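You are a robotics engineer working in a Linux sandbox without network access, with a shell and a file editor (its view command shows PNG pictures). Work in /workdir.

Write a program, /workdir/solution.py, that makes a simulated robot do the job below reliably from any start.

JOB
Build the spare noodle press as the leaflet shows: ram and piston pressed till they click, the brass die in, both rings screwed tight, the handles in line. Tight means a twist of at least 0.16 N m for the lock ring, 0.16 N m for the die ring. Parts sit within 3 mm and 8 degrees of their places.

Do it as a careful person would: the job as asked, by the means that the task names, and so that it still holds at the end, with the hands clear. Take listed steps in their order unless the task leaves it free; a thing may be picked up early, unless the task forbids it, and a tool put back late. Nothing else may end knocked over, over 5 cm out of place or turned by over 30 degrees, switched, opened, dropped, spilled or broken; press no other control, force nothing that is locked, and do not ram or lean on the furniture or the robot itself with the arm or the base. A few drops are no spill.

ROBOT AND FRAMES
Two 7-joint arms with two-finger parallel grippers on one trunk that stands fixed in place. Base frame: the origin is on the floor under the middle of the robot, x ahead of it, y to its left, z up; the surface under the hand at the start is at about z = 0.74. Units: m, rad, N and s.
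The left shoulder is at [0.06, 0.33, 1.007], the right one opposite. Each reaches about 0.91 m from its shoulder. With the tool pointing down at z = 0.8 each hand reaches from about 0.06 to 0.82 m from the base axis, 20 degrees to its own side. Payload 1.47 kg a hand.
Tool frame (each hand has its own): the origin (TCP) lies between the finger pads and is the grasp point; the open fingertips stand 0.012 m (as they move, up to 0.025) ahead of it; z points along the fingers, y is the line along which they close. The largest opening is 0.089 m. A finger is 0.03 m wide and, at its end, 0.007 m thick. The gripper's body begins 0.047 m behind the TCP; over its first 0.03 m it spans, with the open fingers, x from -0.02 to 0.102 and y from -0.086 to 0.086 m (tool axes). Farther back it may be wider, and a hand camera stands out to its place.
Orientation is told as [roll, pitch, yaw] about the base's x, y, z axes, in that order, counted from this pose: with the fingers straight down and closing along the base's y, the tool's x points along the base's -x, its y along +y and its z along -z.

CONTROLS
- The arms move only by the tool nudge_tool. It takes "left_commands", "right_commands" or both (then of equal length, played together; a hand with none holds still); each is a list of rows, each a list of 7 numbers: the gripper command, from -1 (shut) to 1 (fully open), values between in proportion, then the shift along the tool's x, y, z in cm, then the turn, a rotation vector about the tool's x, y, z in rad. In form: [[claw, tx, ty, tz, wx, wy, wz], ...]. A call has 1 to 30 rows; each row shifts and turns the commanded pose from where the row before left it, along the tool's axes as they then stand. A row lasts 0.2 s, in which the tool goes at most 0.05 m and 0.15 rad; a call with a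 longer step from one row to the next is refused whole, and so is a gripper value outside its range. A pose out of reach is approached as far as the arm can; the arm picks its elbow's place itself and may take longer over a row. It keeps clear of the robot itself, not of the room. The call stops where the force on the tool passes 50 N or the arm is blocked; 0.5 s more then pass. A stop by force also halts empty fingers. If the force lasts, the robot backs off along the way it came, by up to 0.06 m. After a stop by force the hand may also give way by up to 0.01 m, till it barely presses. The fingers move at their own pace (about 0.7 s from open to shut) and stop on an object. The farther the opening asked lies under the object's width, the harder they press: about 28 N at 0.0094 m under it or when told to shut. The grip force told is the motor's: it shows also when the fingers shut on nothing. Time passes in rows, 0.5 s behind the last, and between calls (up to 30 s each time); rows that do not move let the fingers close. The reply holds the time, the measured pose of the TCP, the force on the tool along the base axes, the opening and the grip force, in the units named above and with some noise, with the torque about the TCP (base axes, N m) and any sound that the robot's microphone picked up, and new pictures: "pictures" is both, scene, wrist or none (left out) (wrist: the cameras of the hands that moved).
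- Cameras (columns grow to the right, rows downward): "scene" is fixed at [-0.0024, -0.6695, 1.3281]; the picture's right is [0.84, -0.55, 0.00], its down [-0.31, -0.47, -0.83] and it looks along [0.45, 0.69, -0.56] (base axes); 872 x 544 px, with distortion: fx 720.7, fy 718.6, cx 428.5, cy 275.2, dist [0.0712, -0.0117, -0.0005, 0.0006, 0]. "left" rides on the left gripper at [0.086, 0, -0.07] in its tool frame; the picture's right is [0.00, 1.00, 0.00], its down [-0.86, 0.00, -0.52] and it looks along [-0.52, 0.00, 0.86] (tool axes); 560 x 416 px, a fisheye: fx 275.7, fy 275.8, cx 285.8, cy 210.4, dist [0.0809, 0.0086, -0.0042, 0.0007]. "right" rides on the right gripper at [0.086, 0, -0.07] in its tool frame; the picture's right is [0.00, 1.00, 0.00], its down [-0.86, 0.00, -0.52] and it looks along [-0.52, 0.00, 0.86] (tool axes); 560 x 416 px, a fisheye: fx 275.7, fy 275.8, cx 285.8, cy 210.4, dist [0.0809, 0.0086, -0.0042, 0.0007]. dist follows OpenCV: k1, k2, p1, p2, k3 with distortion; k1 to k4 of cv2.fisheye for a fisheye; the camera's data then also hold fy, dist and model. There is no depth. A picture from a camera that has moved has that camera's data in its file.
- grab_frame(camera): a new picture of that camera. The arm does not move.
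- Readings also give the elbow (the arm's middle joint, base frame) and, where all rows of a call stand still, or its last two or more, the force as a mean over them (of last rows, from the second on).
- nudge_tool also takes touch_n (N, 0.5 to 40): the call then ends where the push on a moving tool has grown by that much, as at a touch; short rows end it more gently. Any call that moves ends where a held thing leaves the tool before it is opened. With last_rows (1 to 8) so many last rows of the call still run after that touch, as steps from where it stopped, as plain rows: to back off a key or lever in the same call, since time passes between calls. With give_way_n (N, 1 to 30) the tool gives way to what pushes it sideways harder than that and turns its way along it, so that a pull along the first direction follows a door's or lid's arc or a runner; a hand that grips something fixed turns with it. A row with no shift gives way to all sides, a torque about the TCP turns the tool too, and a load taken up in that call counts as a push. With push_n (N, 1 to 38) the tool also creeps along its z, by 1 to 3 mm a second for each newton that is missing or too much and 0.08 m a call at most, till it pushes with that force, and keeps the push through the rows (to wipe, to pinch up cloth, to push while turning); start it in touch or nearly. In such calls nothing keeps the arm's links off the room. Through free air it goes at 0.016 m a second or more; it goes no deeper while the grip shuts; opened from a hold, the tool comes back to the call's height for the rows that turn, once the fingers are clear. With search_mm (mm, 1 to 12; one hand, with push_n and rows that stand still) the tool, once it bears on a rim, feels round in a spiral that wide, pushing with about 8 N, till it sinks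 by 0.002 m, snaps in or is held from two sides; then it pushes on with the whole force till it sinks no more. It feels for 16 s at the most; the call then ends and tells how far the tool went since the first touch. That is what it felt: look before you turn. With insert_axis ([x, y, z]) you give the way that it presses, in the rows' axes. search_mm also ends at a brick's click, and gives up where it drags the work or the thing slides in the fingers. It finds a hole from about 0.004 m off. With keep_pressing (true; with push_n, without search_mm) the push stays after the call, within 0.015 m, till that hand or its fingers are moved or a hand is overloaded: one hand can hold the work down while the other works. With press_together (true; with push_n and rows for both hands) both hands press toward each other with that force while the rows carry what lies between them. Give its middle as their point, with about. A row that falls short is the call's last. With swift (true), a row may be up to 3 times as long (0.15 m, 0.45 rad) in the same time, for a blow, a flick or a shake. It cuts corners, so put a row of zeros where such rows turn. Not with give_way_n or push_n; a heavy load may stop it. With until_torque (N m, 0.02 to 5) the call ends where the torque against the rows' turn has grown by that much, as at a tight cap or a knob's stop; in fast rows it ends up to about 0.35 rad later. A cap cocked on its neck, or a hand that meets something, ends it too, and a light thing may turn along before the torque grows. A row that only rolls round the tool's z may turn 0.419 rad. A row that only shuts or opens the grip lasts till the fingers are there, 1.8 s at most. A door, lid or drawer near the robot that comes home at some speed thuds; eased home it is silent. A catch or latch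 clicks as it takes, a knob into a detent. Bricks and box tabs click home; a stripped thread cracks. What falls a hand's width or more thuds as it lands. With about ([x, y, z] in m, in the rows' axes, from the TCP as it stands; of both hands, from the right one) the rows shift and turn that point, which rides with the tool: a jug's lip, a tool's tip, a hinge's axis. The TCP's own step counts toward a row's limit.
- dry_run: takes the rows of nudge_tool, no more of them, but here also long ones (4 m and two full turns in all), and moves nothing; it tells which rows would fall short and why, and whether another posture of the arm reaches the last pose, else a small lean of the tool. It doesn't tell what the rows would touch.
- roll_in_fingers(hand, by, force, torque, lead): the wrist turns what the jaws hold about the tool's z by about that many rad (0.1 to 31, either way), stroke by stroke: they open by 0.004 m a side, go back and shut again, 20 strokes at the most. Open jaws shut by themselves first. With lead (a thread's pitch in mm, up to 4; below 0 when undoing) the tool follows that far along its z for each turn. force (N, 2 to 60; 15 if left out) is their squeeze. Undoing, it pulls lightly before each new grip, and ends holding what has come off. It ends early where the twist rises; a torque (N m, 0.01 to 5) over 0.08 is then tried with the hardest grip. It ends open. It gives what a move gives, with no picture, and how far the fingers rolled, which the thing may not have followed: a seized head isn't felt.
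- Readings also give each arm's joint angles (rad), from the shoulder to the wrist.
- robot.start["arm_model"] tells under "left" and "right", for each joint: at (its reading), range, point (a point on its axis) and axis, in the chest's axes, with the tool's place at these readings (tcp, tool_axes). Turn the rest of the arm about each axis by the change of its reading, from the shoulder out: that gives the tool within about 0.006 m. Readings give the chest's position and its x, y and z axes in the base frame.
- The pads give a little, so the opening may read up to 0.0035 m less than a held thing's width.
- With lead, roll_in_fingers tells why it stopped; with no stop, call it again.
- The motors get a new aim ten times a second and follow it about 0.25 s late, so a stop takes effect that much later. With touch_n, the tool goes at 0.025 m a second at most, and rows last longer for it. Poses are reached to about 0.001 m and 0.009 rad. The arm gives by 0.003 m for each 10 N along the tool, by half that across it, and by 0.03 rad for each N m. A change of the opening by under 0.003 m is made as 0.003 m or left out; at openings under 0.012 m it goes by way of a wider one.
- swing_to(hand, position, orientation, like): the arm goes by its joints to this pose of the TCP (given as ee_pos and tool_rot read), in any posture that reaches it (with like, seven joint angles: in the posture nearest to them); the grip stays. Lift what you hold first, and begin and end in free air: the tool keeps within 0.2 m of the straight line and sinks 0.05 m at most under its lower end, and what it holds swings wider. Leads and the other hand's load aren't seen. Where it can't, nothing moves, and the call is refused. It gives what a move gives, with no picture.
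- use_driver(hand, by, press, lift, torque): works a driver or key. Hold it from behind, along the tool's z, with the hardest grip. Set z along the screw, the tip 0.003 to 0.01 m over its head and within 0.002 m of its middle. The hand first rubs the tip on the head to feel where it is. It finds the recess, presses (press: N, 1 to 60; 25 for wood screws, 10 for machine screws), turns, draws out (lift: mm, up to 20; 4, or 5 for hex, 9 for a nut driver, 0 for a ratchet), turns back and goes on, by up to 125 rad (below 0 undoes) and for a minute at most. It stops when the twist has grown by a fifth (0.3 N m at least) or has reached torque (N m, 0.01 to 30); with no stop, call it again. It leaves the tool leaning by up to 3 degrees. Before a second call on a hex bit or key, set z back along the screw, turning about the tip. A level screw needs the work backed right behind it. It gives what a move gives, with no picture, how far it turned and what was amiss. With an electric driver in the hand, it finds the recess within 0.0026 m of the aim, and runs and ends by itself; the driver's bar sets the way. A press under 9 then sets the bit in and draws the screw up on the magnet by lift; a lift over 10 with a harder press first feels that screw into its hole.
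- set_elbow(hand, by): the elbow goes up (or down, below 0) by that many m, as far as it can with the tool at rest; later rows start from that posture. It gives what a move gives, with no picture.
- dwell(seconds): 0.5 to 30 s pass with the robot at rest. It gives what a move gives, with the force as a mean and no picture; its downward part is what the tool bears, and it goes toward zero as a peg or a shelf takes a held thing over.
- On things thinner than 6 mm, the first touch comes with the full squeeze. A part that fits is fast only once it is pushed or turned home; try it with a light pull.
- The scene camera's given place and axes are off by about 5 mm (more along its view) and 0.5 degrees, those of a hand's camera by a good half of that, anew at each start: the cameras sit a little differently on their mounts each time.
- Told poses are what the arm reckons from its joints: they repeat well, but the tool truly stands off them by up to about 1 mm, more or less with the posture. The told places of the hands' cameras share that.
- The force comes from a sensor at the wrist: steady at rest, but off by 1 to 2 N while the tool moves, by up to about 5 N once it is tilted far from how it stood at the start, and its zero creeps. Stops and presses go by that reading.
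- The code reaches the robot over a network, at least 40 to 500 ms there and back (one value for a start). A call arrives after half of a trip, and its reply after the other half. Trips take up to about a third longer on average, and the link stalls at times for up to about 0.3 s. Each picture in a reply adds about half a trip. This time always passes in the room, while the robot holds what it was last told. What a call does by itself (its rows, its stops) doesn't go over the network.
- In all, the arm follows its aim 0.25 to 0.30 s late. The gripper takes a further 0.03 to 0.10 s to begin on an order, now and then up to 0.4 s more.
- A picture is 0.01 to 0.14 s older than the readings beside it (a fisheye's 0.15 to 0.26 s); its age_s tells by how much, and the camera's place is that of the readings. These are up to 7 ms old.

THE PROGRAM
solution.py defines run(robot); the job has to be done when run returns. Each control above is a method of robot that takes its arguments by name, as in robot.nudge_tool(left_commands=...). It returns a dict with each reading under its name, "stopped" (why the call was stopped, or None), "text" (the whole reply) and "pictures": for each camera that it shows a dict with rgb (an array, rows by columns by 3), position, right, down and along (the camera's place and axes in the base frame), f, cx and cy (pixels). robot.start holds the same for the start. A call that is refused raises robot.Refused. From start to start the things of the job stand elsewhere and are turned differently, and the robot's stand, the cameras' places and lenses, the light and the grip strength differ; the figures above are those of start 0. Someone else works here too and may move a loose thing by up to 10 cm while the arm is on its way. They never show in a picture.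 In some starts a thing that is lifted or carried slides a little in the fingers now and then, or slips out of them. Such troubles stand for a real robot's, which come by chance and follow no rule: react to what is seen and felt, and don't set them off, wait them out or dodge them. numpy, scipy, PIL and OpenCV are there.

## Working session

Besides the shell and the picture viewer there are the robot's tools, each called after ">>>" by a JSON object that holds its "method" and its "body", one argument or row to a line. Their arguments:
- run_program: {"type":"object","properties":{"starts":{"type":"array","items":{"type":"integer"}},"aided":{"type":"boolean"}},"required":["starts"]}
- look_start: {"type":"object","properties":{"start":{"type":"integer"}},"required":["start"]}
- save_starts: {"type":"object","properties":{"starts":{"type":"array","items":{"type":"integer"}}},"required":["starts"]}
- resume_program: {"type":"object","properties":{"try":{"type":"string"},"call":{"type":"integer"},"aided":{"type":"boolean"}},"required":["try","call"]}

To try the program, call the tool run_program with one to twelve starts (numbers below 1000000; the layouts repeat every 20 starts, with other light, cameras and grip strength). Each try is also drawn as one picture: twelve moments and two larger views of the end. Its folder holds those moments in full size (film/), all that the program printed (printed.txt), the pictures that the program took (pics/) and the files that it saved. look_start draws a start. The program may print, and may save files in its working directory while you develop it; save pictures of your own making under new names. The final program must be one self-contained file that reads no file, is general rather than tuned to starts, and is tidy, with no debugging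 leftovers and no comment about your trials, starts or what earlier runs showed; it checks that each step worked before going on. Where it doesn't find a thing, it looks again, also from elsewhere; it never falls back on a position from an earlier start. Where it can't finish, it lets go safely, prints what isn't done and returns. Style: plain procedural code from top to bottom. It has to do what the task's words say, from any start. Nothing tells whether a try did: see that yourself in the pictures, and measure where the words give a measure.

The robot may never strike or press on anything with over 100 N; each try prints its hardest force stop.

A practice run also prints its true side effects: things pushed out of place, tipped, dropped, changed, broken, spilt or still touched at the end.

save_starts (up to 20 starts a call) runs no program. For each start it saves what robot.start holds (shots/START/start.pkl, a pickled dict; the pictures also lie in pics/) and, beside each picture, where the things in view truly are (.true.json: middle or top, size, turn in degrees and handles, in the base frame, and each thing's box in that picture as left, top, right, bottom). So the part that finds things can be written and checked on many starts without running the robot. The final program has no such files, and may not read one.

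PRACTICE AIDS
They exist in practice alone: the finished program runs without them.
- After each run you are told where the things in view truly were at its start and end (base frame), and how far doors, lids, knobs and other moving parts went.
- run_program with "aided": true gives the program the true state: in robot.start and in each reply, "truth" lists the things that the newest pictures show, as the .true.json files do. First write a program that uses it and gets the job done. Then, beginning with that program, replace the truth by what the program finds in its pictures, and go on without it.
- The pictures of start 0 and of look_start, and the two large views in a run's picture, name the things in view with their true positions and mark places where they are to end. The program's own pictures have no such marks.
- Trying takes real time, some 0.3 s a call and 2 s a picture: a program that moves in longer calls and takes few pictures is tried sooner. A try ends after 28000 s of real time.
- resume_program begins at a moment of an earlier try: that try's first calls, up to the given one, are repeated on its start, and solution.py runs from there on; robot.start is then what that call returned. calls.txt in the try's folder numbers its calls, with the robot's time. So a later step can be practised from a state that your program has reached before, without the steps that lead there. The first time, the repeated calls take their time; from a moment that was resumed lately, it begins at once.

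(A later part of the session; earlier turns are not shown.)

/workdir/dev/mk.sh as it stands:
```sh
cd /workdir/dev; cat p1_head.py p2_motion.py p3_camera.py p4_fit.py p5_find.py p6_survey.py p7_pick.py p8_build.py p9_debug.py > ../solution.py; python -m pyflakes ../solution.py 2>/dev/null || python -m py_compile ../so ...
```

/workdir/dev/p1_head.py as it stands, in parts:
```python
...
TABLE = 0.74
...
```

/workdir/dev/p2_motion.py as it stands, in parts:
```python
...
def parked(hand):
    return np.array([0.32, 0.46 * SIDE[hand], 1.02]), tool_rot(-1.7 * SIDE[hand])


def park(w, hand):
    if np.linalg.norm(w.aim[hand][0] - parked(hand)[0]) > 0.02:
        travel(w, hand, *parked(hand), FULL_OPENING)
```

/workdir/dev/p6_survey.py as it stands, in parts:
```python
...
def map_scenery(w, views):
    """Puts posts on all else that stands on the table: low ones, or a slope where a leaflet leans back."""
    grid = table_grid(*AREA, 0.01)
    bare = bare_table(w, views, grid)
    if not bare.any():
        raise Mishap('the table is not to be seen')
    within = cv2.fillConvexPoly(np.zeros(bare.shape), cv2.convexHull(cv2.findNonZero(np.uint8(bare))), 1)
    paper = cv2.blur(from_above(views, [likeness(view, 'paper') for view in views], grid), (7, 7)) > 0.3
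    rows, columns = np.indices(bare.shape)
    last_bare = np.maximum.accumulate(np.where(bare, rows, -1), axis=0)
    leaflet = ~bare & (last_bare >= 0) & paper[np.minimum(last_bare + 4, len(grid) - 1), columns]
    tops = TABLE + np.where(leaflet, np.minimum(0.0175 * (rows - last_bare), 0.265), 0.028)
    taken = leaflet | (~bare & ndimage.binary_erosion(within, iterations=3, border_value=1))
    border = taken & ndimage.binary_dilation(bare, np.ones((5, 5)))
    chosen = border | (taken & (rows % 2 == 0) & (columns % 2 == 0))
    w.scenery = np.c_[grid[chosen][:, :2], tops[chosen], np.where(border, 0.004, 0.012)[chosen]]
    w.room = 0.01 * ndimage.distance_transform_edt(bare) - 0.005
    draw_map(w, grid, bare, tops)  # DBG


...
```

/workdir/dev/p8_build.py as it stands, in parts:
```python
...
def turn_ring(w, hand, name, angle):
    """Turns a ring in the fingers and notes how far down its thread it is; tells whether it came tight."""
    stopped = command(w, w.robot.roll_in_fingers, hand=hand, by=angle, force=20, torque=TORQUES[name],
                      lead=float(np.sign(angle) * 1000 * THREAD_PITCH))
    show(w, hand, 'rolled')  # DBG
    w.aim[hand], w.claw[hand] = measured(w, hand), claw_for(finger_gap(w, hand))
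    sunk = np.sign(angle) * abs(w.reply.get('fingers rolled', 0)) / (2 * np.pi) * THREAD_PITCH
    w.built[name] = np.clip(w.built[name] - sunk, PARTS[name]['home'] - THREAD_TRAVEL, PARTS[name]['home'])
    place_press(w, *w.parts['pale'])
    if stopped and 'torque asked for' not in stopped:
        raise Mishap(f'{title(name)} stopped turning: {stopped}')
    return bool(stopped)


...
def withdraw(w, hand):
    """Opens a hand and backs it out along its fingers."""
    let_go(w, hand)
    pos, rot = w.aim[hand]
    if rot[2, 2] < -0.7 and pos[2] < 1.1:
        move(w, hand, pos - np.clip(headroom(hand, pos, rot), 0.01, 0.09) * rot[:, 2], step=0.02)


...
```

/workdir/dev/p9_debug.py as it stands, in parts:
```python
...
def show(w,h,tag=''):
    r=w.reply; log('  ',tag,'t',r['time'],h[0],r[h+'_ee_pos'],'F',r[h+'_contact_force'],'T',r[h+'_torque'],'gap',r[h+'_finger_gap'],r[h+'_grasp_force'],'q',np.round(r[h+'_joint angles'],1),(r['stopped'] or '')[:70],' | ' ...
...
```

View /tmp/m.png

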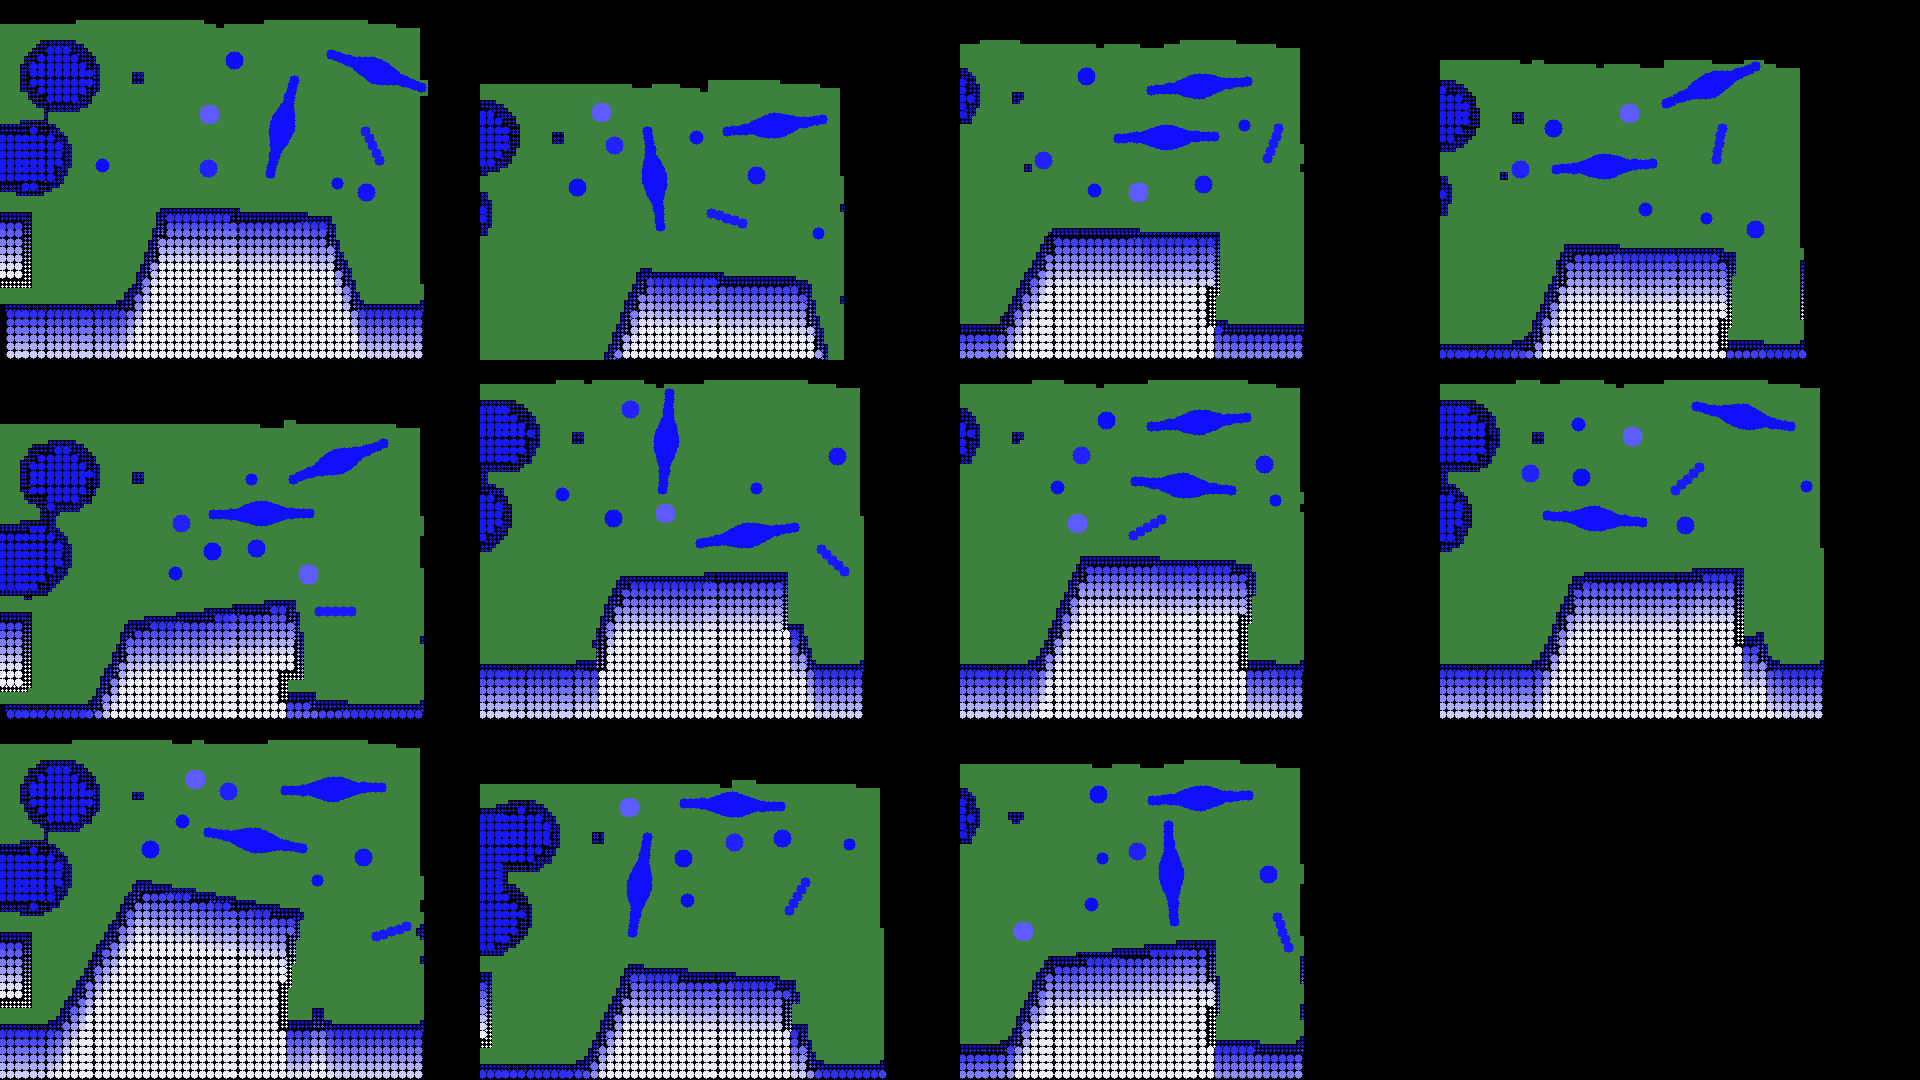

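```bash
cd /workdir/dev; cat > sub.py <<'E'
def sub(fn,a,b):
    s=open('/workdir/dev/'+fn).read(); assert s.count(a)==1,(fn,s.count(a),a); open('/workdir/dev/'+fn,'w').write(s.replace(a,b))
E
python - <<'E'
from sub import sub
sub('p6_survey.py',"""    tops = TABLE + np.where(leaflet""","""    leaflet &= ndimage.binary_erosion(within, np.ones((1, 7)), border_value=1)[last_bare, columns]
    tops = TABLE + np.where(leaflet""")
sub('p2_motion.py',"""def park(w, hand):
    if np.linalg.norm(w.aim[hand][0] - parked(hand)[0]) > 0.02:
""","""def is_parked(w, hand):
    return np.linalg.norm(w.aim[hand][0] - parked(hand)[0]) < 0.02


def park(w, hand):
    if not is_parked(w, hand):
""")
sub('p8_build.py',"if rot[2, 2] < -0.7 and pos[2] < 1.1:","if rot[2, 2] < -0.7 and not is_parked(w, hand):")
sub('p8_build.py',"    show(w, hand, 'rolled')  # DBG\n","    show(w, hand, 'rolled %s' % w.reply.get('fingers rolled', list(w.reply)))  # DBG\n")
E
sh mk.sh
```

```text
1508 ../solution.py
```

>>> {"method": "run_program", "body": {
  "starts": [83,84,85,90,73,74,75,76],
  "aided": true
}}

```text
start 83: the program ran to its end; ended at 712 s after 305 calls; force stops 0; side effects: none; picture: runs/028_start83/film.png
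truly, at the start (base frame, m): pale wooden handle middle [0.592, -0.19, 0.749], turned 8.0 degrees; pipe barrel middle [0.426, -0.321, 0.792], turned 21.0 degrees; dark wooden handle middle [0.459, 0.111, 0.749], turned -83.0 degrees; ribbed sleeve middle [0.509, -0.29, 0.759], turned -75.0 degrees; brass noodle die middle [0.489, -0.085, 0.747], turned -158.0 degrees; wooden ram middle [0.69, -0.008, 0.754], turned 161.0 degrees; piston head middle [0.731, 0.221, 0.748], turned -61.0 degrees; lock ring middle [0.613, -0.382, 0.748], turned 114.0 degrees; die ring middle [0.585, 0.065, 0.751], turned -8.0 degrees; slotted ribbon die middle [0.49, -0.42, 0.747], turned -60.0 degrees
truly, at the end (base frame, m): pale wooden handle middle [0.401, -0.143, 0.749], turned 85.0 degrees; pipe barrel middle [0.401, -0.143, 0.81], turned -179.0 degrees; dark wooden handle middle [0.401, -0.143, 0.773], turned -95.0 degrees; ribbed sleeve middle [0.402, -0.142, 0.801], turned -80.0 degrees; brass noodle die middle [0.401, -0.142, 0.863], turned -164.0 degrees; lock ring middle [0.401, -0.143, 0.828], turned -104.0 degrees; die ring middle [0.401, -0.143, 0.863], turned -28.0 degrees; slotted ribbon die middle [0.49, -0.42, 0.747], turned -60.0 degrees; pink mesh rack middle [0.485, -0.615, 0.75], turned -90.0 degrees; bamboo spacer middle [0.43, -0.8, 0.757], turned -90.0 degrees
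TROUBLE the ram is not where it was 150.3 ([0.617, -0.072, 0.754], 90)
The noodle press is built.

start 84: the program ran to its end; ended at 654 s after 299 calls; force stops 0; side effects: none; picture: runs/028_start84/film.png
truly, at the start (base frame, m): pale wooden handle middle [0.488, -0.108, 0.749], turned 91.0 degrees; pipe barrel middle [0.626, -0.178, 0.792], turned 156.0 degrees; dark wooden handle middle [0.36, -0.027, 0.749], turned -84.0 degrees; ribbed sleeve middle [0.547, -0.416, 0.759], turned 169.0 degrees; brass noodle die middle [0.622, -0.289, 0.747], turned 166.0 degrees; wooden ram middle [0.504, 0.158, 0.754], turned -111.0 degrees; piston head middle [0.459, 0.086, 0.748], turned -129.0 degrees; lock ring middle [0.337, -0.308, 0.748], turned -16.0 degrees; die ring middle [0.606, -0.016, 0.751], turned 72.0 degrees; slotted ribbon die middle [0.39, -0.47, 0.747], turned -60.0 degrees
truly, at the end (base frame, m): pale wooden handle middle [0.502, -0.019, 0.749], turned 61.0 degrees; pipe barrel middle [0.501, -0.019, 0.81], turned 102.0 degrees; dark wooden handle middle [0.501, -0.019, 0.773], turned -119.0 degrees; ribbed sleeve middle [0.501, -0.02, 0.801], turned 166.0 degrees; brass noodle die middle [0.5, -0.019, 0.863], turned 168.0 degrees; lock ring middle [0.501, -0.019, 0.828], turned -83.0 degrees; die ring middle [0.501, -0.019, 0.863], turned 61.0 degrees; slotted ribbon die middle [0.39, -0.47, 0.747], turned -60.0 degrees; pink mesh rack middle [0.385, -0.665, 0.75], turned -90.0 degrees
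TROUBLE rim ram 0.0162
TROUBLE the fingers met something near the dark handle 270.4 ([0.319, -0.086, 0.749], 0)
The noodle press is built.

start 85: the program ran to its end; ended at 825 s after 317 calls; force stops 0; side effects: none; picture: runs/028_start85/film.png
truly, at the start (base frame, m): pale wooden handle middle [0.561, -0.213, 0.749], turned 93.0 degrees; pipe barrel middle [0.428, -0.15, 0.792], turned 42.0 degrees; dark wooden handle middle [0.357, 0.052, 0.749], turned 112.0 degrees; ribbed sleeve middle [0.569, -0.423, 0.759], turned 120.0 degrees; brass noodle die middle [0.669, -0.111, 0.747], turned 90.0 degrees; wooden ram middle [0.504, 0.073, 0.754], turned 79.0 degrees; piston head middle [0.692, 0.041, 0.748], turned -75.0 degrees; lock ring middle [0.467, -0.34, 0.748], turned 138.0 degrees; die ring middle [0.718, 0.164, 0.751], turned 95.0 degrees; slotted ribbon die middle [0.44, -0.42, 0.747], turned -60.0 degrees; pink mesh rack middle [0.435, -0.615, 0.75], turned -90.0 degrees; leaflet middle [0.856, -0.101, 0.873], turned -92.0 degrees
truly, at the end (base frame, m): pale wooden handle middle [0.501, -0.002, 0.749], turned 106.0 degrees; pipe barrel middle [0.502, -0.002, 0.81], turned -103.0 degrees; dark wooden handle middle [0.502, -0.002, 0.773], turned 106.0 degrees; ribbed sleeve middle [0.502, -0.002, 0.801], turned 119.0 degrees; brass noodle die middle [0.502, -0.002, 0.863], turned 93.0 degrees; lock ring middle [0.502, -0.002, 0.828], turned -19.0 degrees; die ring middle [0.502, -0.002, 0.863], turned 87.0 degrees; slotted ribbon die middle [0.44, -0.42, 0.747], turned -60.0 degrees; pink mesh rack middle [0.435, -0.615, 0.75], turned -90.0 degrees; bamboo spacer middle [0.38, -0.8, 0.757], turned -90.0 degrees
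TROUBLE the ram is not where it was 171.3 ([0.575, 0.101, 0.754], 90)
The noodle press is built.

start 90: the program ran to its end; ended at 688 s after 294 calls; force stops 0; side effects: none; picture: runs/028_start90/film.png
truly, at the start (base frame, m): pale wooden handle middle [0.447, 0.015, 0.749], turned -100.0 degrees; pipe barrel middle [0.293, -0.135, 0.792], turned 146.0 degrees; dark wooden handle middle [0.317, 0.208, 0.749], turned 92.0 degrees; ribbed sleeve middle [0.324, -0.054, 0.759], turned -67.0 degrees; brass noodle die middle [0.399, -0.17, 0.747], turned -139.0 degrees; wooden ram middle [0.674, 0.354, 0.754], turned 17.0 degrees; piston head middle [0.545, 0.17, 0.748], turned -124.0 degrees; lock ring middle [0.468, -0.249, 0.748], turned -39.0 degrees; die ring middle [0.487, 0.284, 0.751], turned -79.0 degrees; leaflet middle [0.674, -0.092, 0.873], turned -100.0 degrees; slotted ribbon die middle [0.34, -0.27, 0.747], turned -60.0 degrees
truly, at the end (base frame, m): pale wooden handle middle [0.449, 0.017, 0.749], turned -100.0 degrees; pipe barrel middle [0.449, 0.016, 0.81], turned 76.0 degrees; dark wooden handle middle [0.449, 0.016, 0.773], turned 80.0 degrees; ribbed sleeve middle [0.449, 0.016, 0.801], turned -64.0 degrees; brass noodle die middle [0.448, 0.016, 0.863], turned -134.0 degrees; lock ring middle [0.449, 0.016, 0.828], turned -119.0 degrees; die ring middle [0.449, 0.016, 0.863], turned -89.0 degrees; pink mesh rack middle [0.335, -0.465, 0.75], turned -90.0 degrees; bamboo spacer middle [0.28, -0.65, 0.757], turned -90.0 degrees; slotted ribbon die middle [0.34, -0.27, 0.747], turned -60.0 degrees; pink mesh rack middle [0.535, -0.535, 0.75], turned -70.0 degrees; tower foot middle [0.43, -0.75, 0.796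], turned -90.0 degrees
TROUBLE the left hand did not get on its way: stopped in row 1 (left hand): the held thing left the tool; th 252.2 ([0.317, 0.207,
The noodle press is built.

start 73: the program ran to its end; ended at 679 s after 289 calls; force stops 0; side effects: none; picture: runs/028_start73/film.png
truly, at the start (base frame, m): pale wooden handle middle [0.505, -0.004, 0.749], turned -76.0 degrees; pipe barrel middle [0.512, -0.339, 0.792], turned -114.0 degrees; dark wooden handle middle [0.409, 0.263, 0.749], turned -143.0 degrees; ribbed sleeve middle [0.334, -0.146, 0.759], turned -119.0 degrees; brass noodle die middle [0.381, -0.06, 0.747], turned 28.0 degrees; wooden ram middle [0.61, 0.272, 0.754], turned 24.0 degrees; piston head middle [0.61, -0.068, 0.748], turned 123.0 degrees; lock ring middle [0.584, -0.226, 0.748], turned 117.0 degrees; die ring middle [0.653, 0.153, 0.751], turned 128.0 degrees; slotted ribbon die middle [0.39, -0.32, 0.747], turned -60.0 degrees
truly, at the end (base frame, m): pale wooden handle middle [0.506, -0.004, 0.749], turned -76.0 degrees; pipe barrel middle [0.506, -0.004, 0.81], turned -36.0 degrees; dark wooden handle middle [0.506, -0.004, 0.773], turned 105.0 degrees; ribbed sleeve middle [0.506, -0.004, 0.801], turned -110.0 degrees; brass noodle die middle [0.506, -0.004, 0.863], turned 28.0 degrees; lock ring middle [0.506, -0.004, 0.828], turned 179.0 degrees; die ring middle [0.506, -0.004, 0.863], turned 111.0 degrees; pink mesh rack middle [0.385, -0.515, 0.75], turned -90.0 degrees; slotted ribbon die middle [0.39, -0.32, 0.747], turned -60.0 degrees; bamboo spacer middle [0.33, -0.7, 0.757], turned -90.0 degrees; pink mesh rack middle [0.585, -0.585, 0.75], turned -70.0 degrees
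TROUBLE the right hand did not get on its way: stopped in row 6 (right hand): the held thing left the tool;  298.6 ([0.417, -0.08,
The noodle press is built.

start 74: the program ran to its end; ended at 675 s after 281 calls; force stops 0; side effects: none; picture: runs/028_start74/film.png
truly, at the start (base frame, m): pale wooden handle middle [0.394, -0.191, 0.749], turned 5.0 degrees; pipe barrel middle [0.611, -0.172, 0.792], turned -113.0 degrees; dark wooden handle middle [0.329, 0.053, 0.749], turned -112.0 degrees; ribbed sleeve middle [0.516, -0.375, 0.759], turned 98.0 degrees; brass noodle die middle [0.571, -0.027, 0.747], turned -67.0 degrees; wooden ram middle [0.336, 0.277, 0.754], turned 117.0 degrees; piston head middle [0.464, 0.082, 0.748], turned 145.0 degrees; lock ring middle [0.527, -0.291, 0.748], turned -114.0 degrees; die ring middle [0.496, -0.095, 0.751], turned 56.0 degrees; slotted ribbon die middle [0.39, -0.37, 0.747], turned -60.0 degrees; pink mesh rack middle [0.385, -0.565, 0.75], turned -90.0 degrees
truly, at the end (base frame, m): pale wooden handle middle [0.403, -0.058, 0.749], turned 31.0 degrees; pipe barrel middle [0.402, -0.058, 0.81], turned -53.0 degrees; dark wooden handle middle [0.402, -0.058, 0.773], turned -148.0 degrees; ribbed sleeve middle [0.402, -0.058, 0.801], turned 92.0 degrees; brass noodle die middle [0.402, -0.058, 0.863], turned -65.0 degrees; lock ring middle [0.402, -0.058, 0.828], turned -67.0 degrees; die ring middle [0.402, -0.058, 0.863], turned 46.0 degrees; slotted ribbon die middle [0.39, -0.37, 0.747], turned -60.0 degrees; pink mesh rack middle [0.385, -0.565, 0.75], turned -90.0 degrees; bamboo spacer middle [0.33, -0.75, 0.757], turned -90.0 degrees; pink mesh rack middle [0.585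, -0.635, 0.75], turned -70.0 degrees
TROUBLE rim cap 0.1289
TROUBLE rim cap 0.1299
The noodle press is built.

start 75: the program ran to its end; ended at 663 s after 275 calls; force stops 0; side effects: none; picture: runs/028_start75/film.png
truly, at the start (base frame, m): pale wooden handle middle [0.653, 0.017, 0.749], turned -90.0 degrees; pipe barrel middle [0.543, -0.299, 0.792], turned 47.0 degrees; dark wooden handle middle [0.361, 0.187, 0.749], turned -71.0 degrees; ribbed sleeve middle [0.327, -0.068, 0.759], turned 130.0 degrees; brass noodle die middle [0.46, -0.06, 0.747], turned -130.0 degrees; wooden ram middle [0.566, 0.022, 0.754], turned -4.0 degrees; piston head middle [0.488, 0.052, 0.748], turned 150.0 degrees; lock ring middle [0.446, -0.234, 0.748], turned -17.0 degrees; die ring middle [0.617, 0.248, 0.751], turned 102.0 degrees; slotted ribbon die middle [0.39, -0.37, 0.747], turned -60.0 degrees
truly, at the end (base frame, m): pale wooden handle middle [0.383, -0.139, 0.749], turned -105.0 degrees; pipe barrel middle [0.382, -0.14, 0.81], turned -41.0 degrees; dark wooden handle middle [0.382, -0.14, 0.773], turned -105.0 degrees; ribbed sleeve middle [0.382, -0.14, 0.801], turned 113.0 degrees; brass noodle die middle [0.381, -0.14, 0.863], turned -131.0 degrees; lock ring middle [0.382, -0.14, 0.828], turned -129.0 degrees; die ring middle [0.382, -0.14, 0.863], turned 90.0 degrees; slotted ribbon die middle [0.39, -0.37, 0.747], turned -60.0 degrees; pink mesh rack middle [0.385, -0.565, 0.75], turned -90.0 degrees; bamboo spacer middle [0.33, -0.75, 0.757], turned -90.0 degrees; pink mesh rack middle [0.585, -0.635, 0.75], turned -70.0 degrees
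The noodle press is built.

start 76: the program ran to its end; ended at 698 s after 278 calls; force stops 0; side effects: none; picture: runs/028_start76/film.png
truly, at the start (base frame, m): pale wooden handle middle [0.397, -0.039, 0.749], turned -100.0 degrees; pipe barrel middle [0.577, -0.155, 0.792], turned -138.0 degrees; dark wooden handle middle [0.272, -0.001, 0.749], turned 80.0 degrees; ribbed sleeve middle [0.514, -0.041, 0.759], turned 154.0 degrees; brass noodle die middle [0.321, -0.247, 0.747], turned 102.0 degrees; wooden ram middle [0.481, 0.176, 0.754], turned 162.0 degrees; piston head middle [0.614, -0.048, 0.748], turned -20.0 degrees; lock ring middle [0.414, -0.266, 0.748], turned 121.0 degrees; die ring middle [0.695, 0.287, 0.751], turned -159.0 degrees; slotted ribbon die middle [0.34, -0.32, 0.747], turned -60.0 degrees; leaflet middle [0.756, -0.073, 0.873], turned -90.0 degrees
truly, at the end (base frame, m): pale wooden handle middle [0.401, -0.037, 0.749], turned -101.0 degrees; pipe barrel middle [0.4, -0.038, 0.81], turned -51.0 degrees; dark wooden handle middle [0.4, -0.038, 0.773], turned 80.0 degrees; ribbed sleeve middle [0.4, -0.038, 0.801], turned 154.0 degrees; brass noodle die middle [0.4, -0.038, 0.863], turned 107.0 degrees; lock ring middle [0.4, -0.038, 0.828], turned -168.0 degrees; die ring middle [0.4, -0.038, 0.863], turned -173.0 degrees; pink mesh rack middle [0.335, -0.515, 0.75], turned -90.0 degrees; slotted ribbon die middle [0.34, -0.32, 0.747], turned -60.0 degrees; bamboo spacer middle [0.28, -0.7, 0.757], turned -90.0 degrees; pink mesh rack middle [0.535, -0.585, 0.75], turned -70.0 degrees; tower foot middle [0.43, -0.8, 0.796], turned -90.0 degrees
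TROUBLE the dark handle is not where it was 248.8 ([0.282, -0.071, 0.749], 0)
The noodle press is built.
```

```bash
cd /workdir/dev; ls; wc -l p*.py; ls ../runs | tail -20
```

```text
cal.pkl
col1.py
data.py
mk.sh
off.py
old
p1_head.py
p2_motion.py
p3_camera.py
p4_fit.py
p5_find.py
p6_survey.py
p7_pick.py
p8_build.py
p9_debug.py
pr1.py
probe.sh
sub.py
t10.py
t11.py
t12.py
t2.py
t3.py
t4.py
t5.py
t6.py
t7.py
t8.py
t8all.sh
t8b.py
t9.py
t_cal.py
v23
vw.py
  154 p1_head.py
  228 p2_motion.py
  137 p3_camera.py
  119 p4_fit.py
  107 p5_find.py
  140 p6_survey.py
  251 p7_pick.py
  324 p8_build.py
   48 p9_debug.py
   16 pr1.py
 1524 total
023_start65
023_start66
023_start67
023_start68
023_start69
023_start70
023_start71
023_start72
024_start70
025_start63
026_start64
027_start64
028_start73
028_start74
028_start75
028_start76
028_start83
028_start84
028_start85
028_start90
```

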